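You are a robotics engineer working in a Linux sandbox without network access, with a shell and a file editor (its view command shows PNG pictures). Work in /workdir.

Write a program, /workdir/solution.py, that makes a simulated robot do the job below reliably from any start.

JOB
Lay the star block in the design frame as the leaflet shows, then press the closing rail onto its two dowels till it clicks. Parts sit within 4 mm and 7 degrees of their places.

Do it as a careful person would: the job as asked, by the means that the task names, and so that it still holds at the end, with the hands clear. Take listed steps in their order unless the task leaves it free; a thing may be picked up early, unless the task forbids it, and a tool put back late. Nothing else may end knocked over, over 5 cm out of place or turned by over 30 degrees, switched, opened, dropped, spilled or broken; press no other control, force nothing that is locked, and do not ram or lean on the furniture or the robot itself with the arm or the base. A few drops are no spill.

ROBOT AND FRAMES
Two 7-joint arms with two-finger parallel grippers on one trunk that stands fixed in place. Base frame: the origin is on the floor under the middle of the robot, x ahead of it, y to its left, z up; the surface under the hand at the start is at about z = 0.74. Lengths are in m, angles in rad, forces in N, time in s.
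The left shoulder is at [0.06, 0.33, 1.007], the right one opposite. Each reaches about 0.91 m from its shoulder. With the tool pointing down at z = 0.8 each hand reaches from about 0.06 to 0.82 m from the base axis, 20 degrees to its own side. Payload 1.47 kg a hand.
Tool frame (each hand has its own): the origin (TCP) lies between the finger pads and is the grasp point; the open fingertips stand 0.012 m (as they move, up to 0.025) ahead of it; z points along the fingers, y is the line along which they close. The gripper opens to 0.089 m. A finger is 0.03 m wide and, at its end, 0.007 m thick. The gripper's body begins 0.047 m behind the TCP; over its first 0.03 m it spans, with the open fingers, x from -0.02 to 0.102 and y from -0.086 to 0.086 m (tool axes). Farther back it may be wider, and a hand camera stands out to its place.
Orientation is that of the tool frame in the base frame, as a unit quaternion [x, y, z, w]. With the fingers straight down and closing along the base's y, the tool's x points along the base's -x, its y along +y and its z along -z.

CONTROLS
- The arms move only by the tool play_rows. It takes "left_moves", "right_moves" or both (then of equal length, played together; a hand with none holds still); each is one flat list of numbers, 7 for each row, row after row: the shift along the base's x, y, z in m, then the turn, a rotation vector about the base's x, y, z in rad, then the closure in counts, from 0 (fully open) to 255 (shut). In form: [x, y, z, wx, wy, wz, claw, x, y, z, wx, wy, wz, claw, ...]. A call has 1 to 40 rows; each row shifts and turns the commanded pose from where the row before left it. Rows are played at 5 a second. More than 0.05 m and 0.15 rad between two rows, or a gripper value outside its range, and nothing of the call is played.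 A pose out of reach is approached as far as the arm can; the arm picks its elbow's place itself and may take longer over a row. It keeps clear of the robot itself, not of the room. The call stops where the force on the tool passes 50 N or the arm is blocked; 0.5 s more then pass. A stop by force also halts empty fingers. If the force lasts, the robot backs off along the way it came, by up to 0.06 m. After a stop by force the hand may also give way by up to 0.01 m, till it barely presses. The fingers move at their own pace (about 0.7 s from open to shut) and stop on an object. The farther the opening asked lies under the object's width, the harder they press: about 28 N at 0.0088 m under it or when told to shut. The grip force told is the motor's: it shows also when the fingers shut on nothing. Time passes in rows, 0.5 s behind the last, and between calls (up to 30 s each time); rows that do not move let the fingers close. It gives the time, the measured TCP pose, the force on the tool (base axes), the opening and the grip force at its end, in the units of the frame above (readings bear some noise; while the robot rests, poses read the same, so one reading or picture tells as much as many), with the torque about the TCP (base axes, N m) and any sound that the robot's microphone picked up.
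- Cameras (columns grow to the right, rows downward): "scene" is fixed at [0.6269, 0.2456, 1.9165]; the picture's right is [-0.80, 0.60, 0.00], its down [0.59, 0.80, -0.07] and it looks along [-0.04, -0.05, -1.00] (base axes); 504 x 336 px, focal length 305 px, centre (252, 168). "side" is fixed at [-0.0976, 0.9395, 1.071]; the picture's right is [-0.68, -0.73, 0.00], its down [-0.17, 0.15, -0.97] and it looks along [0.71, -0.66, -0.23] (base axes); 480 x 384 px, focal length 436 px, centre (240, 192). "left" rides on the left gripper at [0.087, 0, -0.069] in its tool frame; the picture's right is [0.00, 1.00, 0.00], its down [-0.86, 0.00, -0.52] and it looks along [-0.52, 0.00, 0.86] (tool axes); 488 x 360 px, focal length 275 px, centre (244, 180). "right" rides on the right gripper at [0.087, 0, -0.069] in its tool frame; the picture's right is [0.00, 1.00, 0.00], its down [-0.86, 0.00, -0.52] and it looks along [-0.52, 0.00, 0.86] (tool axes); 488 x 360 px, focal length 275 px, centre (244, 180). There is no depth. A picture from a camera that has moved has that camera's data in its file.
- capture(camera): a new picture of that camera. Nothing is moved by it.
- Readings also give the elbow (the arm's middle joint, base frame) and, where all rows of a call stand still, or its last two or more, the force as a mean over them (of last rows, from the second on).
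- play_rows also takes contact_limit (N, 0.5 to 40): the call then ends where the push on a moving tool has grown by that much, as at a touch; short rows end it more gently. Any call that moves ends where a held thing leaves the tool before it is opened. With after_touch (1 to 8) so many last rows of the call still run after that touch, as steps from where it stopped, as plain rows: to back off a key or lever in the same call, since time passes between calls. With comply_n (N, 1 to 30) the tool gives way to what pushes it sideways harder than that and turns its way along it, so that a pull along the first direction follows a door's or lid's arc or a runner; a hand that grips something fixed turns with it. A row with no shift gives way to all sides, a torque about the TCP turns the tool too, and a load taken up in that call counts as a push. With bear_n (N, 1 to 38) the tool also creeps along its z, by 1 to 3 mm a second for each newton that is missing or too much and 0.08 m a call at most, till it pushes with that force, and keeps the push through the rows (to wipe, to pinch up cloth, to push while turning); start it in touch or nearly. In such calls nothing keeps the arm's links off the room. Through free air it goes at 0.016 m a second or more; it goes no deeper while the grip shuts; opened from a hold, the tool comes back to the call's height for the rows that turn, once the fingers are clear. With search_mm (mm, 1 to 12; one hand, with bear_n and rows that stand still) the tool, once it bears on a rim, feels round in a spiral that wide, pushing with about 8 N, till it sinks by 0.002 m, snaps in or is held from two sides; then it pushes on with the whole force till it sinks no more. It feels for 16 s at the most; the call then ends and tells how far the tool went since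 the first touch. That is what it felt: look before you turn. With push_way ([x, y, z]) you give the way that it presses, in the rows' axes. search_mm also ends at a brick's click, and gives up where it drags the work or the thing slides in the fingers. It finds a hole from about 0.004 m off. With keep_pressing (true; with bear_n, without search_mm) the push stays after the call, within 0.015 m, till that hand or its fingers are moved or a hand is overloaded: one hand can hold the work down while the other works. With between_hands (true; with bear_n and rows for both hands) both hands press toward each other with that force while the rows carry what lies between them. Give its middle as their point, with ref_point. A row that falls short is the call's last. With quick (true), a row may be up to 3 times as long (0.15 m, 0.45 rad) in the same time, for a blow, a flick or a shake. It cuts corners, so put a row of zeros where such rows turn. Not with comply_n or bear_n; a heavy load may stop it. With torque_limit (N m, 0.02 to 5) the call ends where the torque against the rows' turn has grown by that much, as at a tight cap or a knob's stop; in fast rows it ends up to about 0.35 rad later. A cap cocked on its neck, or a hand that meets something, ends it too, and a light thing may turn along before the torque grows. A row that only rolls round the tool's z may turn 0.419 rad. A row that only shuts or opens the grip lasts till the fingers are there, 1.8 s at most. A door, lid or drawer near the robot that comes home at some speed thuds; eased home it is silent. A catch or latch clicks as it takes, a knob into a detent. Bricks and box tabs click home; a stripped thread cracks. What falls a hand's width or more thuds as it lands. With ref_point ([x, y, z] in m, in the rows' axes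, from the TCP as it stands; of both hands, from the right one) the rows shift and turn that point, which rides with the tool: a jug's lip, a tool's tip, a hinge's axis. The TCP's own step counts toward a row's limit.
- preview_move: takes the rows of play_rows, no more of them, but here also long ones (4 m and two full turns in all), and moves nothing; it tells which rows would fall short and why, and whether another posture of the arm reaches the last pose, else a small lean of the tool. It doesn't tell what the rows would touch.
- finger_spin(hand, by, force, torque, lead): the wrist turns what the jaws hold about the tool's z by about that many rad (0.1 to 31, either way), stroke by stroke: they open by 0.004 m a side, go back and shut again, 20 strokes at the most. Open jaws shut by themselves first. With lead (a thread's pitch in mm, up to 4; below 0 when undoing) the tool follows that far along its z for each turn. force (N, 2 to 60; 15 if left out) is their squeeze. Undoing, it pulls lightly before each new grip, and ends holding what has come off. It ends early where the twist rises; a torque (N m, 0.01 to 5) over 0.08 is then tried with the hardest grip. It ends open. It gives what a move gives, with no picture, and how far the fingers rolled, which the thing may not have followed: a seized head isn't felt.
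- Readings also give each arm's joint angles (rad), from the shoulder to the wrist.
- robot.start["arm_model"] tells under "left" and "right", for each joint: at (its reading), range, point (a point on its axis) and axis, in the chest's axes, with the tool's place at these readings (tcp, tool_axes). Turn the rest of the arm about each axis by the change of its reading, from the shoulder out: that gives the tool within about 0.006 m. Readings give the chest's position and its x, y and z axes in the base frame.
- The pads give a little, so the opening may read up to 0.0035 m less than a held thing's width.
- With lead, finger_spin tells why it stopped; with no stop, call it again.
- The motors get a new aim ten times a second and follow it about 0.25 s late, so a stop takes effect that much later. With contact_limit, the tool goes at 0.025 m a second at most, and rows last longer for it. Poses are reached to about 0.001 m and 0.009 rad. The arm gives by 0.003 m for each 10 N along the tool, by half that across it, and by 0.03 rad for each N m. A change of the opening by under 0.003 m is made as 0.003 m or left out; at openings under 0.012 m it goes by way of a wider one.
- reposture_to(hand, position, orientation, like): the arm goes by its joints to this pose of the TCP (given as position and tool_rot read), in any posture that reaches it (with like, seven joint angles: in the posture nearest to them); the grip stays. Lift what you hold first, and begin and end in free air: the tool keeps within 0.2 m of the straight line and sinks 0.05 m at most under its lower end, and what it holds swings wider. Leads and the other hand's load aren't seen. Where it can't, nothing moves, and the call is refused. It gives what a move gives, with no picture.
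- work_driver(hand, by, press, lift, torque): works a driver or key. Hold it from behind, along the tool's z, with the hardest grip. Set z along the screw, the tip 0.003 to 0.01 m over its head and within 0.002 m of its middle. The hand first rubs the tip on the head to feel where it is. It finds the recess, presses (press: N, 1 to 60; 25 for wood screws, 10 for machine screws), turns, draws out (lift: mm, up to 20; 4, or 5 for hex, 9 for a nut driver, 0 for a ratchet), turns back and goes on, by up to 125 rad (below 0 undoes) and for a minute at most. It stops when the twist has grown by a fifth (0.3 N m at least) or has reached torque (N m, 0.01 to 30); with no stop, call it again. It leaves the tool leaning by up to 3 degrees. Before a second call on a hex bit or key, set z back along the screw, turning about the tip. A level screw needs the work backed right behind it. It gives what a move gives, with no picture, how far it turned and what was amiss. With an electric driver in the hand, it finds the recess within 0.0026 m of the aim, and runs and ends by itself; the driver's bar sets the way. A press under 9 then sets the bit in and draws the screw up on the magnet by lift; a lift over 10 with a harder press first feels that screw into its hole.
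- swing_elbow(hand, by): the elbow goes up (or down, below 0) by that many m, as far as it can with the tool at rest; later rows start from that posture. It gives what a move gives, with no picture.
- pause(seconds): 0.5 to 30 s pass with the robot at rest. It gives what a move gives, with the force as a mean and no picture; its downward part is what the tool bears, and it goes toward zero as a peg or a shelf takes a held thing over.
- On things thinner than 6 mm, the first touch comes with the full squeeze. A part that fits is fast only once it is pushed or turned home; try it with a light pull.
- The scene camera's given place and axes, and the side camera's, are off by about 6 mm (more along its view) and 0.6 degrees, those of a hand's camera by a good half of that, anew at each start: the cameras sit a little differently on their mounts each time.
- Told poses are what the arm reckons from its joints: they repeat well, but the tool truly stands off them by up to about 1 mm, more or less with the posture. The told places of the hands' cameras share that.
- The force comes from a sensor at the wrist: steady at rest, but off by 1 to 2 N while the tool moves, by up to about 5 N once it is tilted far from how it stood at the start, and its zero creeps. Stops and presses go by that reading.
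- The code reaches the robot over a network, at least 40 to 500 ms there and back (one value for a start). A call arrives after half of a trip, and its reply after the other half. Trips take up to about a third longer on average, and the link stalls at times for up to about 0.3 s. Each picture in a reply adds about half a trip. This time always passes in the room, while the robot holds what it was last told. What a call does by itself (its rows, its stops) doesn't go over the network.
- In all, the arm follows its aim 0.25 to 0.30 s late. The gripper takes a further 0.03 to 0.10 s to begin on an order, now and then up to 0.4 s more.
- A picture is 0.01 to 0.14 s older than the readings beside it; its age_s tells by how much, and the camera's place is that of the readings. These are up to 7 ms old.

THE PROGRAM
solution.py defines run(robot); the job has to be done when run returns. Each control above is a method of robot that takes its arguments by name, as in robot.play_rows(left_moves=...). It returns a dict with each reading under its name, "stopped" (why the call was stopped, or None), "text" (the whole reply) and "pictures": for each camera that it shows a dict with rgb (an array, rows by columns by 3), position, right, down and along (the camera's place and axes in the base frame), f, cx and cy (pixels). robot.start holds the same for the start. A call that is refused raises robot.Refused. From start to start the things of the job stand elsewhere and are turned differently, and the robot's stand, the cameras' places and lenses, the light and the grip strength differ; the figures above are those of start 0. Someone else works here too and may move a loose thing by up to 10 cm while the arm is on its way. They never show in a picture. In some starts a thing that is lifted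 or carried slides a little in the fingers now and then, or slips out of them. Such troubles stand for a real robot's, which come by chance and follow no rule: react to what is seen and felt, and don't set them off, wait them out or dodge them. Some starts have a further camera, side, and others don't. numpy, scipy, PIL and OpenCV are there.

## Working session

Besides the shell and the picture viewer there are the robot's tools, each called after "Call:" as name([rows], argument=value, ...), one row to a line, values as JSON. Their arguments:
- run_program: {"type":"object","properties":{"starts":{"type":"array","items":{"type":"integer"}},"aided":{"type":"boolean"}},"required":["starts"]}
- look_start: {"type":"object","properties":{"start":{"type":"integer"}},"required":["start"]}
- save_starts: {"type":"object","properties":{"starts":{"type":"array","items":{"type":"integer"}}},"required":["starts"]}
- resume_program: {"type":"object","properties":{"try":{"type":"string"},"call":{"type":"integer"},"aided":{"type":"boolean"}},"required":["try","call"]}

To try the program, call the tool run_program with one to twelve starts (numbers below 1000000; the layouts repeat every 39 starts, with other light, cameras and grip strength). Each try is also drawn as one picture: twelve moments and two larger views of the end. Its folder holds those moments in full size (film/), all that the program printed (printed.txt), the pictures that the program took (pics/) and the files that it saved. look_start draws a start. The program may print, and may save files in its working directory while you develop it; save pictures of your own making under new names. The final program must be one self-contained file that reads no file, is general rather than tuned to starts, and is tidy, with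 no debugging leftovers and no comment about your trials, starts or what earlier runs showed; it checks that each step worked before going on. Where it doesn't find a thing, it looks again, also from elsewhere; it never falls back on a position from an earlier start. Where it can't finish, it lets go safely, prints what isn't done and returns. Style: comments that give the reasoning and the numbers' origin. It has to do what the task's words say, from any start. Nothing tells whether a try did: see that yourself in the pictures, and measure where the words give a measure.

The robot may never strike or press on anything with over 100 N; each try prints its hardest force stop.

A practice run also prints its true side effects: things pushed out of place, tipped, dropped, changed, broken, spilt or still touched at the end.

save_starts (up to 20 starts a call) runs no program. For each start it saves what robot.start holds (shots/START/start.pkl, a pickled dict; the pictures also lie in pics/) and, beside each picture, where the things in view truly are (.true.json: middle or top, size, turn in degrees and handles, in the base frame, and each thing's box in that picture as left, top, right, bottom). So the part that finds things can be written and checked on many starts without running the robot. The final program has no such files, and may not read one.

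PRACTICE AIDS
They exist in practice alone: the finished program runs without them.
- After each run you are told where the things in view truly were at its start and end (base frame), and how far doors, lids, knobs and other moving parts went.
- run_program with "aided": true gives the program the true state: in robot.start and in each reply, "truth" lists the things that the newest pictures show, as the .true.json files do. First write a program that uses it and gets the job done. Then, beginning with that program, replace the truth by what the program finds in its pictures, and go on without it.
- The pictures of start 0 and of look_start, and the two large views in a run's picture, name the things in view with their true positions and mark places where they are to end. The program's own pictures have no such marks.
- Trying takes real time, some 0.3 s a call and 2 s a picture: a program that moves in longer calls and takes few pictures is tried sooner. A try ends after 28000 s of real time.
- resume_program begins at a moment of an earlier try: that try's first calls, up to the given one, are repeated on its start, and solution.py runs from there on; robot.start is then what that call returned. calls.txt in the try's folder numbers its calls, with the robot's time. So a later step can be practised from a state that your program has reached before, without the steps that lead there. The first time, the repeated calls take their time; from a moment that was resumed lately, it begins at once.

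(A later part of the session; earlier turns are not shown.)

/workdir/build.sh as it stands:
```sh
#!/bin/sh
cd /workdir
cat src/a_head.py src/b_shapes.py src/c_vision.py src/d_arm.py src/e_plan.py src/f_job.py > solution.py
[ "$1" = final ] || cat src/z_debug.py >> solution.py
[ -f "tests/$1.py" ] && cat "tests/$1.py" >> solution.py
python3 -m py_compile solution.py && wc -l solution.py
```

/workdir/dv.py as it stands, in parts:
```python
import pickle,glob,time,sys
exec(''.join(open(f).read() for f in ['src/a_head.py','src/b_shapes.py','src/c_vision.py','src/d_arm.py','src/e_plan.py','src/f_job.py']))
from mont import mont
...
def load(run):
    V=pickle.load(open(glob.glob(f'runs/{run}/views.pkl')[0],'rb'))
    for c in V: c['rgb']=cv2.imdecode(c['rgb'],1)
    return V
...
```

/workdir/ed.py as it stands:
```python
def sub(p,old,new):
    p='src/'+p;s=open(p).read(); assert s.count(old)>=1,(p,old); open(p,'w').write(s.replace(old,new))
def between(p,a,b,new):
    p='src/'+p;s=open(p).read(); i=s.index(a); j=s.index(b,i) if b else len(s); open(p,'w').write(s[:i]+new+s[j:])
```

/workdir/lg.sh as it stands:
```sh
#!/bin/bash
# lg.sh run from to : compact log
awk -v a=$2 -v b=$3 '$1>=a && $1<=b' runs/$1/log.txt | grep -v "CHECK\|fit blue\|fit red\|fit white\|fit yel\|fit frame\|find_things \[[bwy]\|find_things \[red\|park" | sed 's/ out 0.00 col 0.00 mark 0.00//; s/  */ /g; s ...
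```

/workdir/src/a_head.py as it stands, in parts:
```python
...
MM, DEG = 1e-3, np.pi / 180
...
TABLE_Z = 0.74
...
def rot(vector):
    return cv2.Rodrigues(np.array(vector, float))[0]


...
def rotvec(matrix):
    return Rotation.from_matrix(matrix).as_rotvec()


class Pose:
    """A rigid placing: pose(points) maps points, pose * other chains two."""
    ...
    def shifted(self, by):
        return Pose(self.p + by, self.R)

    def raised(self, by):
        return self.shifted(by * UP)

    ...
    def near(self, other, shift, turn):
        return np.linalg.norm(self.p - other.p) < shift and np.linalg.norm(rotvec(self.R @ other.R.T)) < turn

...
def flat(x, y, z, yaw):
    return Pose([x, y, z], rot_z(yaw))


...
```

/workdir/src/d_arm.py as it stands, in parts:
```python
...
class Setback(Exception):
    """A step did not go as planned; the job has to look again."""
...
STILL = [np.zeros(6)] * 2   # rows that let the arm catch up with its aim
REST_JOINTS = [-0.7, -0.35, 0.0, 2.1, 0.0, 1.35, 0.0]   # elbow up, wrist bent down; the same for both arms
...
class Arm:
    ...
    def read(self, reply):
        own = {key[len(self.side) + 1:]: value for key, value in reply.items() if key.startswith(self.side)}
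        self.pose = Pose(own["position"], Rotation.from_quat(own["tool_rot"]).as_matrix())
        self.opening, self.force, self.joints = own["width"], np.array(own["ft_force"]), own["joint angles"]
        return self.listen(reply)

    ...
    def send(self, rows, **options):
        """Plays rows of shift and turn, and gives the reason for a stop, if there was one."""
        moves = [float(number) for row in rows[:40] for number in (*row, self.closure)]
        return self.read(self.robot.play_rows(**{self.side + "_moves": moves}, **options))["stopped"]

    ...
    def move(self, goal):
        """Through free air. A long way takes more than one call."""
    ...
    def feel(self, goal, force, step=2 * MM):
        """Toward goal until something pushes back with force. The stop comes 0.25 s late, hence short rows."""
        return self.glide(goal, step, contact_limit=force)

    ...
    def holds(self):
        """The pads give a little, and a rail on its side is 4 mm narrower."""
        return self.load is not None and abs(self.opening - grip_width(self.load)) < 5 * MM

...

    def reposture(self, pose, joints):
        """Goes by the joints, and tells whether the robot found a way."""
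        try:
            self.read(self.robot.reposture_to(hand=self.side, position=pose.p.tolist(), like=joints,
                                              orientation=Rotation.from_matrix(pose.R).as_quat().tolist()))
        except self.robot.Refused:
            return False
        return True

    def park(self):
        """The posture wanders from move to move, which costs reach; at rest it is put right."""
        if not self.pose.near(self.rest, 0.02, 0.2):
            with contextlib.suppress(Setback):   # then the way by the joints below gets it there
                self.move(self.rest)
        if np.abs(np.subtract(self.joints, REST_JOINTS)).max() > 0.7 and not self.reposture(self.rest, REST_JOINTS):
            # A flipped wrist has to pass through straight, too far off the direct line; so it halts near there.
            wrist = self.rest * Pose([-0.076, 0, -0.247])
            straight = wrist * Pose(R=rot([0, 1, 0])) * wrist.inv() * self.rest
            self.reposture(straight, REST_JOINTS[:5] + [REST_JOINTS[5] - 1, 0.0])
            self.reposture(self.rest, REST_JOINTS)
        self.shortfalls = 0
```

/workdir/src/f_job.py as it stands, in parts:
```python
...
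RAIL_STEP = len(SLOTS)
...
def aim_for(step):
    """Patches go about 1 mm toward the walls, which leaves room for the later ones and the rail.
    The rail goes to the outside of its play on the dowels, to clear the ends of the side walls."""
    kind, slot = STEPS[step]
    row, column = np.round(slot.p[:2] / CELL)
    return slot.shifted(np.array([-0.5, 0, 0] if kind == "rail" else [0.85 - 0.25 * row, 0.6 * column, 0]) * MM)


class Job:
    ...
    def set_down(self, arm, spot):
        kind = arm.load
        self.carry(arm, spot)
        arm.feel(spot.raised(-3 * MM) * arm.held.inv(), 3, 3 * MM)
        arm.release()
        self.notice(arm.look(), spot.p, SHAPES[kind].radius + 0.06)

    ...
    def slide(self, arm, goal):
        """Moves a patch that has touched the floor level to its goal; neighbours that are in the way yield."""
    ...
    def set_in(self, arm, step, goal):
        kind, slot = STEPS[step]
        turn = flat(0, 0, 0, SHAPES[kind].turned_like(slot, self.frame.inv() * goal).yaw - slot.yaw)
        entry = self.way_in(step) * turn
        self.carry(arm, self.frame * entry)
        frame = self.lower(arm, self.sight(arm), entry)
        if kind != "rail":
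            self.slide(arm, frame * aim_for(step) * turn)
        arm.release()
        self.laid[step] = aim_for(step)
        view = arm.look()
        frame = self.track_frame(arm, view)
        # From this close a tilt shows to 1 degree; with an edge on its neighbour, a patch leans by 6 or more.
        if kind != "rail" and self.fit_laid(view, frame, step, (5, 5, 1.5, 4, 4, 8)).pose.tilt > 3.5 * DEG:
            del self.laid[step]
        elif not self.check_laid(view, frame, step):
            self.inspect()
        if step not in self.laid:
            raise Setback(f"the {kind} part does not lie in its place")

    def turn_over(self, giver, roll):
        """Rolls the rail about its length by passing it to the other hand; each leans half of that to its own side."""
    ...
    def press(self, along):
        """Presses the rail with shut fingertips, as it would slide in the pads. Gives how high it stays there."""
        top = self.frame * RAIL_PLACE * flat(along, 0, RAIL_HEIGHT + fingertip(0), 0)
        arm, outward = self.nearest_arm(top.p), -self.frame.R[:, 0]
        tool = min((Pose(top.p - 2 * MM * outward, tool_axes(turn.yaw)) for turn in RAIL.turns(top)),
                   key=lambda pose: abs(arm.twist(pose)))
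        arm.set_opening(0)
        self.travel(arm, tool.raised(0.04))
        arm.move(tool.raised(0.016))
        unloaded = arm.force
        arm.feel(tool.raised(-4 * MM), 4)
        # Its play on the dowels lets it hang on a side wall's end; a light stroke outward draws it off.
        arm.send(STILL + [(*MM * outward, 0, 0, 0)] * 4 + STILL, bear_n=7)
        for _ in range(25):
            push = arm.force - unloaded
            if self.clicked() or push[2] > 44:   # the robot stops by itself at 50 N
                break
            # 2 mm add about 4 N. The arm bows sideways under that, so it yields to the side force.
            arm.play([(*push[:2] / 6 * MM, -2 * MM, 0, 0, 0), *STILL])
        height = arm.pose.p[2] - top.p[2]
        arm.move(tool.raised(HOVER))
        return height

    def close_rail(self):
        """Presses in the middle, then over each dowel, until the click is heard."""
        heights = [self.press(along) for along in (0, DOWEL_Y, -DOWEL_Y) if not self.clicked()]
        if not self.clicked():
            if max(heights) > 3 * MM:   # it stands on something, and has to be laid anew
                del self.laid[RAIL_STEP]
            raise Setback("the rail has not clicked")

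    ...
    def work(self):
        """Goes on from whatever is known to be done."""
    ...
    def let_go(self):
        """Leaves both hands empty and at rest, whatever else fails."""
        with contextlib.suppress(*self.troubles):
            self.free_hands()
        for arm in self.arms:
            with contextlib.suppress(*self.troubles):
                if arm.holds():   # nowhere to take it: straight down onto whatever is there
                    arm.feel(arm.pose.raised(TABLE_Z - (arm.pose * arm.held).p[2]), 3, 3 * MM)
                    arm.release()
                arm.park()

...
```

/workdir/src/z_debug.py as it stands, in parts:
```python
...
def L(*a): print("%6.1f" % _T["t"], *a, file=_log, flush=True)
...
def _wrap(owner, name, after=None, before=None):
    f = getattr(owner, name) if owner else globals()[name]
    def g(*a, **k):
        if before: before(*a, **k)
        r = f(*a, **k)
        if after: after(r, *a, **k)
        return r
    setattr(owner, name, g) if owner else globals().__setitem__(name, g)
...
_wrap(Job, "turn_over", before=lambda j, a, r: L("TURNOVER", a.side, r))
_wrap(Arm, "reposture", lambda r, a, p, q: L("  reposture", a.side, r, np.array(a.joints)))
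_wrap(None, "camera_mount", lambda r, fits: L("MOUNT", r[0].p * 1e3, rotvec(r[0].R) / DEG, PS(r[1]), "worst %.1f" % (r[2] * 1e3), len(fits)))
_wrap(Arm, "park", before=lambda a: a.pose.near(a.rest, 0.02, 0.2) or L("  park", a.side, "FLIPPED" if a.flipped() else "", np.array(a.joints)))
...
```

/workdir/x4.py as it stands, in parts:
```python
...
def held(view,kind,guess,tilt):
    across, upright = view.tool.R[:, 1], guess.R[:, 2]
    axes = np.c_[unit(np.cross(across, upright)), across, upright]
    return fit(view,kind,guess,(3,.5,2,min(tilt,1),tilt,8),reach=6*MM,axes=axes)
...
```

```bash
cd /workdir && cat > e4.py <<'E'
from ed import *
between('d_arm.py','    def reposture(self, pose, joints):',None,'''    def park(self):
        """The posture wanders from move to move, which costs reach; at rest it is put right."""
        if not self.pose.near(self.rest, 0.02, 0.2):
            with contextlib.suppress(Setback):   # then the way by the joints below gets it there
                self.move(self.rest)
        if np.abs(np.subtract(self.joints, REST_JOINTS)).max() > 0.7:
            with contextlib.suppress(self.robot.Refused):   # with a load there may be no such way
                self.read(self.robot.reposture_to(hand=self.side, position=self.rest.p.tolist(), like=REST_JOINTS,
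                                                  orientation=Rotation.from_matrix(self.rest.R).as_quat().tolist()))
        self.shortfalls = 0
''')
sub('z_debug.py','''
_wrap(Arm, "reposture", lambda r, a, p, q: L("  reposture", a.side, r, np.array(a.joints)))''','')
sub('f_job.py','''                if arm.holds():   # nowhere to take it: straight down onto whatever is there
                    arm.feel(arm.pose.raised(TABLE_Z - (arm.pose * arm.held).p[2]), 3, 3 * MM)
''','''                if arm.holds():   # nowhere to take it: straight down onto whatever is there
                    arm.feel(arm.pose.raised(TABLE_Z - (arm.pose * arm.held).p[2]), 3, 0.01)
''')
E
python3 e4.py; grep "SURVEY\|MOUNT" runs/017_start67/log.txt | cut -c1-160; python3 - <<'E'
exec(open('/workdir/dv.py').read())
V=load('017_start67');c=V[-1];print(len(V),c['t'],c['held'][0].tolist(),rotvec(c['held'][1]).tolist())
E
grep "SURVEY\|MOUNT" runs/017_start65/log.txt | cut -c1-160;  grep "SURVEY\|MOUNT" runs/017_start63/log.txt | head -5| cut -c1-160
```

```text
  26.1 SURVEY frame [559.1 219.3 759. ] y-1.4 t0.0 leaflet [772.  210.9 740. ] y-4.4 t0.0 bbbbyrrwrrrwww
  65.4 MOUNT [ 0.8 -6.8 -2.5] [ 0.1 -0.3 -0. ] [557.6 217.8 758.7] y-1.2 t0.0 worst 0.8 4
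  65.4 MOUNT [ 0.9 -6.8 -2.5] [ 0.1 -0.3 -0.1] [557.6 217.8 758.7] y-1.2 t0.0 worst 0.9 4
  91.0 MOUNT [ 1.5  0.4 -1. ] [ 0.1  0.  -0.1] [559.6 218.5 758.9] y-1.3 t0.0 worst 1.0 4
  91.0 MOUNT [ 1.5  0.5 -1. ] [ 0.1  0.  -0.1] [559.6 218.5 758.9] y-1.3 t0.0 worst 1.0 4
85 412.9 [-0.02100736754472532, -0.0005198936570393609, 0.033792779169082875] [2.468312695028519, 1.028161856073948, 0.9972683501614568]
  25.0 SURVEY frame [592.3  99.9 759. ] y1.4 t0.0 leaflet [755.5 135.8 740. ] y-4.6 t0.0 bybbbrrwwrrrww
  62.8 MOUNT [-0.1  2.9 -0.8] [-0.1  0.2  0. ] [590.4 100.3 759.3] y1.5 t0.0 worst 1.5 4
  62.8 MOUNT [-0.3  2.9 -0.8] [-0.1  0.2  0.1] [590.4 100.3 759.3] y1.5 t0.0 worst 1.3 4
  84.1 MOUNT [ 0.8 -0.5  0.4] [-0.1 -0.  -0.1] [591.  101.  758.9] y1.8 t0.0 worst 1.2 4
  84.1 MOUNT [ 0.8 -0.5  0.4] [-0.1 -0.  -0.1] [591.  101.  758.9] y1.8 t0.0 worst 1.2 4
  29.8 SURVEY frame [608.  106.9 759. ] y2.6 t0.0 leaflet [758.6  96.6 740. ] y-3.4 t0.0 bybbbrrrrwwrww
  69.5 MOUNT [ 0.  -3.  -0.3] [ 0.2  0.1 -0. ] [604.5 102.8 759.5] y2.6 t0.0 worst 1.2 4
  69.5 MOUNT [-0.  -2.9 -0.4] [0.2 0.1 0. ] [604.5 102.8 759.5] y2.6 t0.0 worst 1.2 4
  97.8 MOUNT [ 5.2  0.3 -4.4] [-0.2  0.1 -0. ] [603.4 101.9 759.2] y2.8 t0.0 worst 1.1 4
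  97.8 MOUNT [ 5.1  0.2 -4.5] [-0.2  0.2 -0. ] [603.4 101.9 759.2] y2.8 t0.0 worst 1.1 4
```

```bash
cd /workdir && cat > tests/resume.py <<'E'

def _run(robot):
    job = Job(robot); left, right = job.arms; t = robot.start["t"]
    if t < 420:    # 67: stuck with a load
        job.frame, job.leaflet = flat(.5576, .2178, .7587, -1.2 * DEG), flat(.772, .2109, .74, -4.4 * DEG)
        left.closure, left.load, left.shortfalls = 255, "red", 1
        left.held = Pose([-0.021, -0.0005, 0.0338], rot([2.4683, 1.0282, 0.9973]))
        left.mount = Pose([.0015, .0005, -.001]); print(left.joints)
        job.set_down(left, flat(.7802, -.0669, .7416, -29.9 * DEG)); print(left.joints); job.let_go(); print(left.joints)
        return
    if t < 500:    # 65: hanging rail
        job.frame, job.leaflet = flat(.5904, .1003, .7593, 1.5 * DEG), flat(.7555, .1358, .74, -4.6 * DEG)
        job.laid = {s: aim_for(s) for s in range(14)}
        job.close_rail(); job.let_go(); return
    job.frame, job.leaflet = flat(.6045, .1028, .7595, 2.6 * DEG), flat(.7586, .0966, .74, -3.4 * DEG)
    job.laid = {s: aim_for(s) for s in range(13)}
    left.mount, right.mount = Pose([.0051, .0002, -.0045], rot(np.array([-.2, .2, 0]) * DEG)), Pose([0, -.0029, -.0004], rot(np.array([.2, .1, 0]) * DEG))
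    left.bias, right.bias = np.array([-.0011, -.0009, -.0003]), np.zeros(3)
    for _ in range(5):
        try: job.work(); print("done"); break
        except job.troubles as why: print(why)
    job.let_go()
E
./build.sh resume
```

```text
1643 solution.py
```

Call:
resume_program(try="017_start67", call=240)

```text
start 67: the program ran to its end; ended at 439 s after 9 calls; force stops 0; side effects: none; picture: runs/020_start67/film.png
truly, at the start (base frame, m): design frame middle [0.559, 0.218, 0.755], turned -91.0 degrees; yellow square patch middle [0.586, 0.505, 0.759], turned -87.0 degrees; blue square patch middle [0.57, 0.614, 0.759], turned -7.0 degrees; red triangle patch middle [0.502, 0.02, 0.759], turned -88.0 degrees; white triangle patch middle [0.502, -0.063, 0.759], turned -93.0 degrees; blue square patch middle [0.408, 0.531, 0.751], turned 47.0 degrees; red triangle patch middle [0.585, -0.066, 0.759], turned 3.0 degrees; white triangle patch middle [0.514, -0.198, 0.759], turned 4.0 degrees; blue square patch middle [0.321, 0.334, 0.751], turned 147.0 degrees; red triangle patch middle [0.636, -0.185, 0.759], turned -127.0 degrees; white triangle patch middle [0.587, 0.02, 0.759], turned 178.0 degrees; blue square patch middle [0.72, 0.486, 0.759], turned 64.0 degrees; red triangle patch middle [0.796, -0.063, 0.752], turned -30.0 degrees; white triangle patch middle [0.711, 0.034, 0.759], turned -62.0 degrees; closing rail middle [0.57, 0.714, 0.748], turned 180.0 degrees; star block triangle parts board middle [0.586, -0.065, 0.744], turned -90.0 degrees
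truly, at the end (base frame, m): design frame middle [0.559, 0.218, 0.755], turned -91.0 degrees; yellow square patch middle [0.56, 0.217, 0.771], turned -92.0 degrees; blue square patch middle [0.621, 0.152, 0.771], turned -91.0 degrees; red triangle patch middle [0.562, 0.281, 0.771], turned 89.0 degrees; white triangle patch middle [0.56, 0.284, 0.771], turned -91.0 degrees; blue square patch middle [0.624, 0.281, 0.771], turned -1.0 degrees; red triangle patch middle [0.621, 0.215, 0.771], turned -2.0 degrees; white triangle patch middle [0.559, 0.152, 0.771], turned 89.0 degrees; blue square patch middle [0.494, 0.155, 0.771], turned 89.0 degrees; red triangle patch middle [0.556, 0.155, 0.771], turned -91.0 degrees; white triangle patch middle [0.624, 0.217, 0.771], turned 179.0 degrees; blue square patch middle [0.497, 0.283, 0.771], turned 88.0 degrees; red triangle patch middle [0.795, -0.064, 0.752], turned -30.0 degrees; white triangle patch middle [0.711, 0.034, 0.759], turned -62.0 degrees; closing rail middle [0.57, 0.714, 0.748], turned 180.0 degrees; star block square parts board middle [0.586, 0.505, 0.744], turned -90.0 degrees
[-0.195, 1.29, 0.483, 0.784, -3.044, -1.658, 0.836]
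[0.726, 0.974, -0.058, 1.134, -0.89, 0.761, 1.559]
[-0.681, -0.424, -0.019, 2.215, -0.01, 1.349, 0.009]
t 439.1 views 1
```

Call:
resume_program(try="017_start65", call=284)

```text
start 65: the program ran to its end; ended at 497 s after 27 calls; force stops 0; side effects: none; picture: runs/021_start65/film.png
truly, at the start (base frame, m): design frame middle [0.59, 0.101, 0.755], turned -89.0 degrees; yellow square patch middle [0.569, 0.39, 0.759], turned -85.0 degrees; blue square patch middle [0.382, 0.601, 0.751], turned -153.0 degrees; red triangle patch middle [0.502, -0.08, 0.759], turned -88.0 degrees; white triangle patch middle [0.336, -0.031, 0.752], turned 5.0 degrees; blue square patch middle [0.461, 0.379, 0.759], turned 118.0 degrees; red triangle patch middle [0.585, -0.166, 0.759], turned 3.0 degrees; white triangle patch middle [0.455, -0.267, 0.76], turned -43.0 degrees; blue square patch middle [0.583, 0.516, 0.759], turned 180.0 degrees; red triangle patch middle [0.787, -0.171, 0.752], turned -25.0 degrees; white triangle patch middle [0.587, -0.08, 0.759], turned 178.0 degrees; blue square patch middle [0.51, 0.283, 0.759], turned -87.0 degrees; red triangle patch middle [0.705, -0.267, 0.759], turned -18.0 degrees; white triangle patch middle [0.668, -0.08, 0.759], turned -87.0 degrees; closing rail middle [0.645, 0.475, 0.756], turned -89.0 degrees; star block square parts board middle [0.569, 0.39, 0.744], turned -88.0 degrees
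truly, at the end (base frame, m): design frame middle [0.591, 0.101, 0.755], turned -88.0 degrees; yellow square patch middle [0.591, 0.101, 0.771], turned -89.0 degrees; blue square patch middle [0.527, 0.163, 0.771], turned -178.0 degrees; red triangle patch middle [0.591, 0.038, 0.771], turned -89.0 degrees; white triangle patch middle [0.595, 0.035, 0.771], turned 92.0 degrees; blue square patch middle [0.652, 0.167, 0.771], turned 91.0 degrees; red triangle patch middle [0.653, 0.101, 0.771], turned 2.0 degrees; white triangle patch middle [0.588, 0.166, 0.771], turned -88.0 degrees; blue square patch middle [0.53, 0.036, 0.77], turned 92.0 degrees; red triangle patch middle [0.53, 0.1, 0.771], turned -178.0 degrees; white triangle patch middle [0.655, 0.104, 0.771], turned -178.0 degrees; blue square patch middle [0.656, 0.039, 0.77], turned -89.0 degrees; red triangle patch middle [0.59, 0.164, 0.771], turned 91.0 degrees; white triangle patch middle [0.527, 0.097, 0.771], turned 1.0 degrees; closing rail middle [0.485, 0.098, 0.767], turned 92.0 degrees; doll quilt middle [0.591, -0.432, 0.759], its own corners [[0.567, -0.474, 0.741], [0.502, -0.421, 0.741], [0.723, -0.432, 0.741], [0.675, -0.547, 0.741]], 26% lying open
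t 497.4 views 0
```

Call:
resume_program(try="017_start63", call=297, aided=true)

```text
start 63: the program ran to its end; ended at 860 s after 86 calls; force stops 0; side effects: none; picture: runs/022_start63/film.png
truly, at the start (base frame, m): design frame middle [0.604, 0.102, 0.755], turned -87.0 degrees; yellow square patch middle [0.562, 0.414, 0.759], turned -91.0 degrees; blue square patch middle [0.456, 0.446, 0.759], turned -4.0 degrees; red triangle patch middle [0.481, -0.091, 0.759], turned -88.0 degrees; white triangle patch middle [0.482, -0.174, 0.759], turned -93.0 degrees; blue square patch middle [0.581, 0.288, 0.759], turned -4.0 degrees; red triangle patch middle [0.565, -0.176, 0.759], turned 3.0 degrees; white triangle patch middle [0.352, -0.292, 0.752], turned 98.0 degrees; blue square patch middle [0.589, 0.502, 0.759], turned -90.0 degrees; red triangle patch middle [0.565, -0.256, 0.759], turned -92.0 degrees; white triangle patch middle [0.567, -0.091, 0.759], turned 178.0 degrees; blue square patch middle [0.546, 0.616, 0.751], turned -63.0 degrees; red triangle patch middle [0.782, -0.191, 0.752], turned -39.0 degrees; white triangle patch middle [0.647, -0.09, 0.759], turned -87.0 degrees; closing rail middle [0.665, 0.387, 0.756], turned 75.0 degrees; star block triangle parts board middle [0.566, -0.175, 0.744], turned -90.0 degrees
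truly, at the end (base frame, m): design frame middle [0.604, 0.102, 0.755], turned -87.0 degrees; yellow square patch middle [0.605, 0.102, 0.771], turned -88.0 degrees; blue square patch middle [0.545, 0.036, 0.771], turned -87.0 degrees; red triangle patch middle [0.603, 0.165, 0.771], turned 92.0 degrees; white triangle patch middle [0.601, 0.168, 0.771], turned -88.0 degrees; blue square patch middle [0.665, 0.169, 0.77], turned 3.0 degrees; red triangle patch middle [0.666, 0.103, 0.771], turned 2.0 degrees; white triangle patch middle [0.669, 0.108, 0.771], turned -178.0 degrees; blue square patch middle [0.539, 0.163, 0.771], turned -87.0 degrees; red triangle patch middle [0.606, 0.039, 0.771], turned -87.0 degrees; white triangle patch middle [0.61, 0.038, 0.771], turned 93.0 degrees; blue square patch middle [0.671, 0.041, 0.77], turned -88.0 degrees; red triangle patch middle [0.543, 0.101, 0.771], turned -178.0 degrees; white triangle patch middle [0.541, 0.097, 0.771], turned 2.0 degrees; closing rail middle [0.498, 0.097, 0.767], turned 93.0 degrees; star block square parts board middle [0.562, 0.414, 0.744], turned -94.0 degrees
no rail part is to be seen within reach
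done
t 860.3 views 26
```

```bash
cd /workdir && cut -c1-110 runs/021_start65/log.txt | grep -v "park\|move"; ./lg.sh 022_start63 0 2000 120 | grep -v "find_\|fit_frame" | tail -n +8 | head -90
```

```text
 456.1 PRESS 0
 462.5   feel TOUCH [0.2 0.2 9.4] F [-0.6  0.2  0.9] w 0.0
 464.7   bear [1.2 2.3 8.7] [485.7  97.7 804.1] None
 465.9   press F [ 0.6  1.8 10.5] [485.7  97.8 804. ]
 467.1   press F [-1.5  3.2 15.4] [485.7  97.8 803.9]
 468.3   press F [-2.9  3.1 19.4] [485.7  97.9 803.8]
 469.4   press F [-4.8  4.6 24.4] [485.8  97.9 803.7]
 470.6   press F [-4.5  4.1 27.6] [485.7  98.  803.6]
 471.8   press F [-4.   3.6 30.7] [485.7  98.  803.6]
 473.0   press F [-5.2  3.3 34.9] [485.7  98.1 803.5]
 474.2   press F [-5.5  4.8 39. ] [485.7  98.1 803.5]
 475.3   press F [-4.8  4.4 42.3] [485.6  98.1 803.4]
 476.5   press F [-4.3  3.8 45.5] [485.5  98.2 803.4]
 479.1   height 4.0
 479.1 PRESS 0.085
 484.6   feel TOUCH [ 0.8 -0.4  4.9] F [-0.5 -0.2  1. ] w 0.0
 486.7   bear [ 3.4 -0.3  6.1] [484.  182.5 799.3] None
 487.9   press F [ 0.4  0.4 11.6] [484.  182.5 799.1]
 489.1   press F [-1.8  1.3 16.8] [484.  182.4 799. ]
 490.3 SOUND heard: snap
 490.3   press F [-3.4  1.9 21. ] [484.2 182.3 798.7]
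 493.0   height -0.7
 493.0 FREE
 639.0 SURVEY frame [604.5 102.8 759.5] y2.6 t0.0 leaflet [755.4 85.6 740.5] y-0.4 t0.0 r
 639.0 INSPECT
 668.4 move right [ 330. -560. 1050.] y-40.4 t0.0 w 0.0
 672.2 move left [573.1 115.9 923.8] y-22.7 t20.0 w 88.9
[5] 672.2 LAY 13 rail loose r
 678.3 move left [639.9 350.7 871.1] y48.0 t0.1 w 35.9
 678.3 PICK rail left cost 0.8 pitch 0 twist 46>-56 roll 0 [611.6 321.2 748. ] y48.2 t1.0 to [498.9 98. 759.5] y-87.4 t0
 681.2 move left [637.5 350.2 811.7] y48.2 t1.0 w 35.9
[7] 681.2 fit_loose rail [613.2 322.8 750.2] y48.2 t0.8 sup 0.95 out 0.83 col 0.99 mark 1.00
 685.4 feel free [-0.1 1. -0.4] F [ 0.2 -0.5 0.5] w 35.9
 687.2 grip w 20.0 [-0.3 -0.6 1. ]
 688.8 move left [638.4 352.2 825.6] y48.5 t0.4 w 20.0
[8] 688.8 fit_held rail [612.8 323.3 794.2] y48.8 t0.3 sup 0.90 out 0.94 col 0.98 mark 0.96
 688.8 TURNOVER left 3.141592653589793
 692.6 move left [509.5 -1. 922.4] y-0.4 t0.6 w 20.0
[9] 692.6 fit_held rail [469.6 -0.9 890.4] y-0.2 t0.3 sup 0.83 out 0.97 col 0.97 mark 1.00
 697.0 move left [509.5 24.2 890.6] y0.3 t89.6 w 20.0
 701.0 move right [ 380. -111.1 890. ] y0.0 t90.0 w 35.9
 708.7 feel free [-0.4 -0.4 0.5] F [-0.9 1. 0.7] w 35.9
 710.5 grip w 20.0 [-0.9 1.1 0.6]
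 714.0 move left [507.9 113.5 891.5] y0.6 t89.7 w 26.8
 718.0 move left [ 330. 560. 1050.] y40.4 t0.0 w 26.8
 721.8 move right [380. 0. 919.] y0.0 t0.0 w 20.0
 723.4 move right [379.5 0.3 919.7] y-0.1 t0.1 w 20.0
 727.4 move right [414.1 -39.9 822. ] y92.6 t0.0 w 20.0
 732.5 feel TOUCH [0.6 0.5 2.8] F [-0.4 0.6 0.6] w 20.0
 736.0 move right [414.7 -39.7 858.8] y92.9 t0.3 w 27.6
[10] 736.0 LAY 13 rail loose 
 736.0 SETBACK no rail part is to be seen within reach
 736.0 FREE
 742.1 move right [ 330. -560. 1050.] y-40.4 t0.0 w 27.6
 745.1 move left [ 297.5 300.3 1073.8] y-7.1 t31.0 w 0.0
[11] 748.7 move left [ 330. 560. 1050.] y40.4 t0.0 w 0.0
 750.9 move left [ 396.6 616.4 1073.8] y40.4 t31.0 w 0.0
[12] 754.1 move left [ 598.9 451.8 1073.8] y12.7 t31.0 w 0.0
[13] 757.5 move left [ 330. 560. 1050.] y40.4 t0.0 w 0.0
 760.9 move right [ 307.5 -190.6 1073.8] y29.4 t31.0 w 0.0
[14] 764.5 move right [ 631.2 -136.5 1073.8] y18.7 t31.0 w 0.0
 764.5 SURVEY frame [604.5 102.8 759.5] y2.6 t0.0 leaflet [755.1 92.6 740.5] y-3.4 t0.0 r
 764.5 INSPECT
 794.8 move right [ 330. -560. 1050.] y-40.4 t0.0 w 0.0
 798.6 move left [573.1 115.9 923.8] y-22.7 t20.0 w 88.9
 798.6 LAY 13 rail loose r
 804.9 move left [413.8 -12.8 863.8] y-86.5 t0.7 w 35.9
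 804.9 PICK rail left cost 0.9 pitch 0 twist -43>-53 roll 0 [409.4 50.6 741.2] y93.2 t0.7 to [498.9 98. 759.5] y92.6 t0.
 808.2 move left [413. -13.5 805. ] y-86.8 t0.7 w 35.9
[18] 808.2 fit_loose rail [409.8 51.5 740.7] y93.2 t0.3 sup 0.97 out 0.81 col 1.00 mark 1.00
 812.6 feel free [ 0.3 -0. 0.3] F [-0.2 -0.5 0.3] w 35.9
 814.2 grip w 20.0 [-0.4 -0.7 0.4]
 816.0 move left [413.7 -13.5 826.3] y-86.8 t0.3 w 20.0
[19] 816.0 fit_held rail [409.7 51.8 793.2] y93.3 t0.2 sup 0.93 out 1.00 col 1.00 mark 1.00
 818.6 move left [501.6 32.9 826. ] y-87.4 t0.3 w 20.0
[20] 818.6 fit_held rail [498.6 98. 793. ] y92.6 t0.0 sup 0.97 out 1.00 col 1.00 mark 1.00
 820.9 move left [500.9 33.8 807.1] y-87.3 t0.5 w 20.0
[21] 820.9 fit_held rail [496.8 98.3 774.3] y92.7 t0.1 sup 0.94 out 1.00 col 0.99 mark 1.00
 823.6 move left [500.8 32.1 810.1] y-87.5 t0.4 w 20.0
[22] 823.6 fit_held rail [497.4 97.2 777.7] y92.7 t0.2 sup 0.95 out 1.00 col 0.99 mark 1.00
 826.1 move left [500.9 33.6 808.1] y-87.4 t0.4 w 20.0
[23] 826.1 fit_held rail [497.6 98. 776.6] y92.7 t0.2 sup 0.95 out 1.00 col 0.99 mark 1.00
 830.4 feel TOUCH [ 0.6 -1.6 6.3] F [ 0.4 -1.4 1.4] w 20.0
 833.8 move left [500.4 33.4 884.9] y-87.4 t0.3 w 27.3
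[24] 833.8 fit rail [497.8 95.5 760. ] y92.8 t0.7 sup 0.90 out 0.91 col 1.00 mark 1.00
 833.8 PRESS 0
 836.3 move left [500.8 99.5 839.6] y-87.3 t0.0 w 0.0
 837.9 move left [500.8 99.5 815.6] y-87.3 t0.0 w 0.0
 840.8 feel TOUCH [0.7 0.7 5.4] F [-0.2 -0.5 1.1] w 0.0
 843.4 bear [ 3.7 -0.8 6.8] [500.4 100.2 800.6] None
 845.0 press F [2.1 0.4 9.1] [500.3 100.2 800.4]
 846.6 SOUND heard: snap
 846.6 press F [ 1.1 1.7 12. ] [500.6 100.3 799.7]
 849.9 move left [500.8 99.5 889.6] y-87.3 t0.0 w 0.0
 849.9 height 0.1
 849.9 INSPECT
 853.1 move left [573. 117.5 923.8] y-22.5 t20.0 w 88.9
[25] 853.1 fit rail [497.8 97.2 759.4] y92.9 t0.6 sup 0.96 out 1.00 col 1.00 mark 1.00
 853.1 FREE
 860.3 move left [ 330. 560. 1050.] y40.4 t0.0 w 88.9
```

View /workdir/runs/022_start63/film.png

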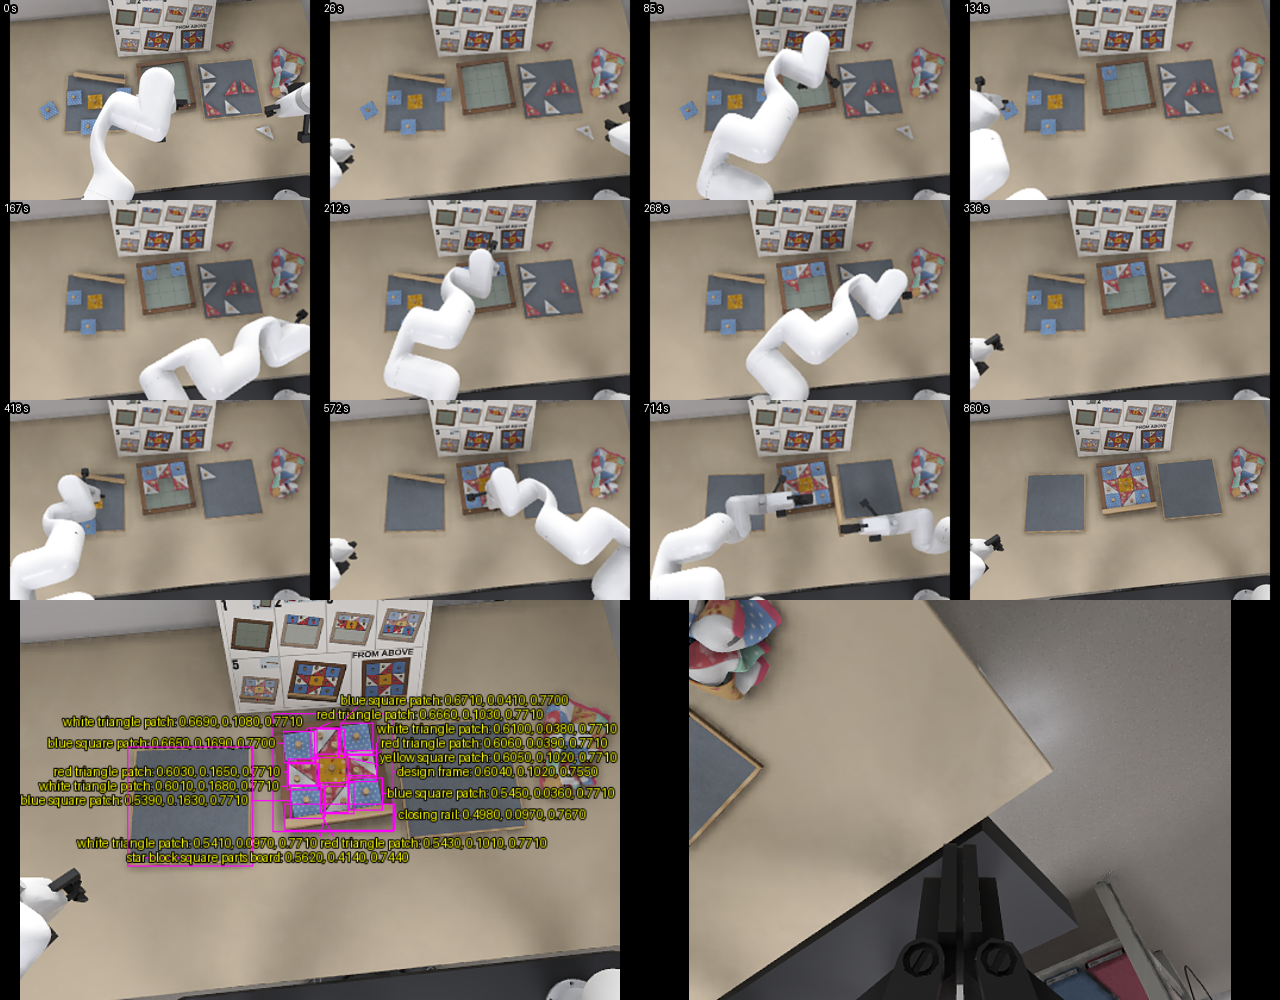

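```bash
cd /workdir && python3 - <<'E'
from ed import *
sub('f_job.py','''        # Its play on the dowels lets it hang on a side wall's end; a light stroke outward draws it off.
        arm.send(STILL + [(*MM * outward, 0, 0, 0)] * 4 + STILL, bear_n=7)''','''        # Its play on the dowels lets it hang on a side wall's end; a light stroke outward draws it off.
        # The arm's give takes up most of the stroke's 10 mm.
        arm.send(STILL + [(*MM * outward, 0, 0, 0)] * 10 + STILL, bear_n=6)''')
E
./build.sh resume; awk '/PRESS/{print $1; exit}' runs/017_start61/log.txt; grep MOUNT runs/017_start61/log.txt | head -2 | cut -c1-100
```

```text
1644 solution.py
519.8
  60.0 MOUNT [ 1.1 -1.4 -3. ] [-0.1  0.1 -0. ] [608.5  17.7 759.4] y-1.9 t0.0 worst 1.2 4
  60.0 MOUNT [ 1.1 -1.5 -3. ] [-0.1  0.1 -0.1] [608.5  17.7 759.4] y-1.9 t0.0 worst 1.1 4
```

Call:
resume_program(try="017_start65", call=284)

```text
start 65: the program ran to its end; ended at 501 s after 28 calls; force stops 0; side effects: none; picture: runs/023_start65/film.png
truly, at the start (base frame, m): design frame middle [0.59, 0.101, 0.755], turned -89.0 degrees; yellow square patch middle [0.569, 0.39, 0.759], turned -85.0 degrees; blue square patch middle [0.382, 0.601, 0.751], turned -153.0 degrees; red triangle patch middle [0.502, -0.08, 0.759], turned -88.0 degrees; white triangle patch middle [0.336, -0.031, 0.752], turned 5.0 degrees; blue square patch middle [0.461, 0.379, 0.759], turned 118.0 degrees; red triangle patch middle [0.585, -0.166, 0.759], turned 3.0 degrees; white triangle patch middle [0.455, -0.267, 0.76], turned -43.0 degrees; blue square patch middle [0.583, 0.516, 0.759], turned 180.0 degrees; red triangle patch middle [0.787, -0.171, 0.752], turned -25.0 degrees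; white triangle patch middle [0.587, -0.08, 0.759], turned 178.0 degrees; blue square patch middle [0.51, 0.283, 0.759], turned -87.0 degrees; red triangle patch middle [0.705, -0.267, 0.759], turned -18.0 degrees; white triangle patch middle [0.668, -0.08, 0.759], turned -87.0 degrees; closing rail middle [0.645, 0.475, 0.756], turned -89.0 degrees; star block square parts board middle [0.569, 0.39, 0.744], turned -88.0 degrees
truly, at the end (base frame, m): design frame middle [0.591, 0.101, 0.755], turned -88.0 degrees; yellow square patch middle [0.591, 0.101, 0.771], turned -89.0 degrees; blue square patch middle [0.527, 0.163, 0.771], turned -178.0 degrees; red triangle patch middle [0.591, 0.038, 0.771], turned -89.0 degrees; white triangle patch middle [0.595, 0.035, 0.771], turned 92.0 degrees; blue square patch middle [0.652, 0.167, 0.771], turned 91.0 degrees; red triangle patch middle [0.653, 0.101, 0.771], turned 2.0 degrees; white triangle patch middle [0.588, 0.166, 0.771], turned -88.0 degrees; blue square patch middle [0.53, 0.036, 0.77], turned 92.0 degrees; red triangle patch middle [0.53, 0.1, 0.771], turned -178.0 degrees; white triangle patch middle [0.655, 0.104, 0.771], turned -178.0 degrees; blue square patch middle [0.656, 0.039, 0.77], turned -89.0 degrees; red triangle patch middle [0.59, 0.164, 0.771], turned 91.0 degrees; white triangle patch middle [0.527, 0.097, 0.771], turned 1.0 degrees; closing rail middle [0.485, 0.098, 0.767], turned 92.0 degrees; doll quilt middle [0.591, -0.432, 0.759], its own corners [[0.567, -0.474, 0.741], [0.502, -0.421, 0.741], [0.723, -0.432, 0.741], [0.675, -0.547, 0.741]], 26% lying open
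t 500.9 views 0
```

```bash
cd /workdir && cut -c1-110 runs/023_start65/log.txt | grep -v "park\|move"
```

```text
 456.1 PRESS 0
 462.5   feel TOUCH [ 0.9 -0.1  9.4] F [-0.2  0.1  0.5] w 0.0
 465.9   bear [3.4 0.4 5.8] [481.   97.2 804.2] None
 467.0   press F [ 0.7  2.  10.8] [480.9  97.2 803.9]
 468.2   press F [-0.4  1.7 15.1] [481.   97.2 803.8]
 469.4   press F [-2.5  3.2 20.1] [481.   97.2 803.7]
 470.6   press F [-3.6  3.1 24.2] [480.7  97.3 803.6]
 471.8   press F [-2.9  3.5 26. ] [480.6  97.3 803.6]
 472.9   press F [-4.3  3.4 30. ] [480.6  97.4 803.5]
 474.1   press F [-4.   3.2 33.4] [480.6  97.4 803.4]
 475.3   press F [-5.9  4.5 38.4] [480.6  97.4 803.3]
 476.5   press F [-5.4  4.2 41.6] [480.5  97.5 803.3]
 477.6   press F [-5.   3.6 44.8] [480.4  97.5 803.3]
 480.2   height 3.9
 480.2 PRESS 0.085
 485.6   feel TOUCH [0.8 0.3 5.7] F [-0.1  0.2  0.5] w 0.0
 489.0   bear [3.1 0.6 5.5] [477.1 182.2 799.4] None
 490.2   press F [-0.3  1.1 10.3] [477.2 182.1 799.3]
 491.4   press F [-2.6  2.1 15.6] [477.3 182.1 799.2]
 492.5   press F [-2.5  1.7 19.2] [477.2 182.1 799.1]
 493.7 SOUND heard: snap
 493.7   press F [-4.3  2.3 23.7] [477.6 182.2 798.7]
 496.5   height -0.7
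 496.5 FREE
```

```bash
cd /workdir && python3 - <<'E'
from ed import *
sub('f_job.py','''        # The arm's give takes up most of the stroke's 10 mm.
        arm.send(STILL + [(*MM * outward, 0, 0, 0)] * 10 + STILL, bear_n=6)''','''        # The arm's give takes up about half of the stroke's 7 mm.
        arm.send(STILL + [(*MM * outward, 0, 0, 0)] * 7 + STILL, bear_n=6)''')
sub('f_job.py','''        if kind != "rail":
            self.slide(arm, frame * aim_for(step) * turn)
''','''        if kind == "rail":   # drawn outward against the dowels, its far end comes down too
            arm.feel(arm.pose.shifted(-5 * MM * frame.R[:, 0]), 3, MM)
            arm.feel(arm.pose.raised(-5 * MM), 7, MM)
        else:
            self.slide(arm, frame * aim_for(step) * turn)
''')
E
cat > tests/flip.py <<'E'

_missing = Job.missing
Job.missing = lambda j: [s for s in _missing(j) if s == RAIL_STEP]
_si0 = Job.set_in
_flips = [1]
def _set_in(j, arm, step, goal):
    if _flips[0] and arm.held.tilt < 20 * DEG:
        _flips[0] -= 1
        roll = np.pi / 2 if int(abs(j.frame.p[0]) * 1e4) % 4 else np.pi
        L("INJECT flip", roll); j.turn_over(arm, roll); raise Setback("injected")
    return _si0(j, arm, step, goal)
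Job.set_in = _set_in
E
./build.sh flip
```

```text
1637 solution.py
```

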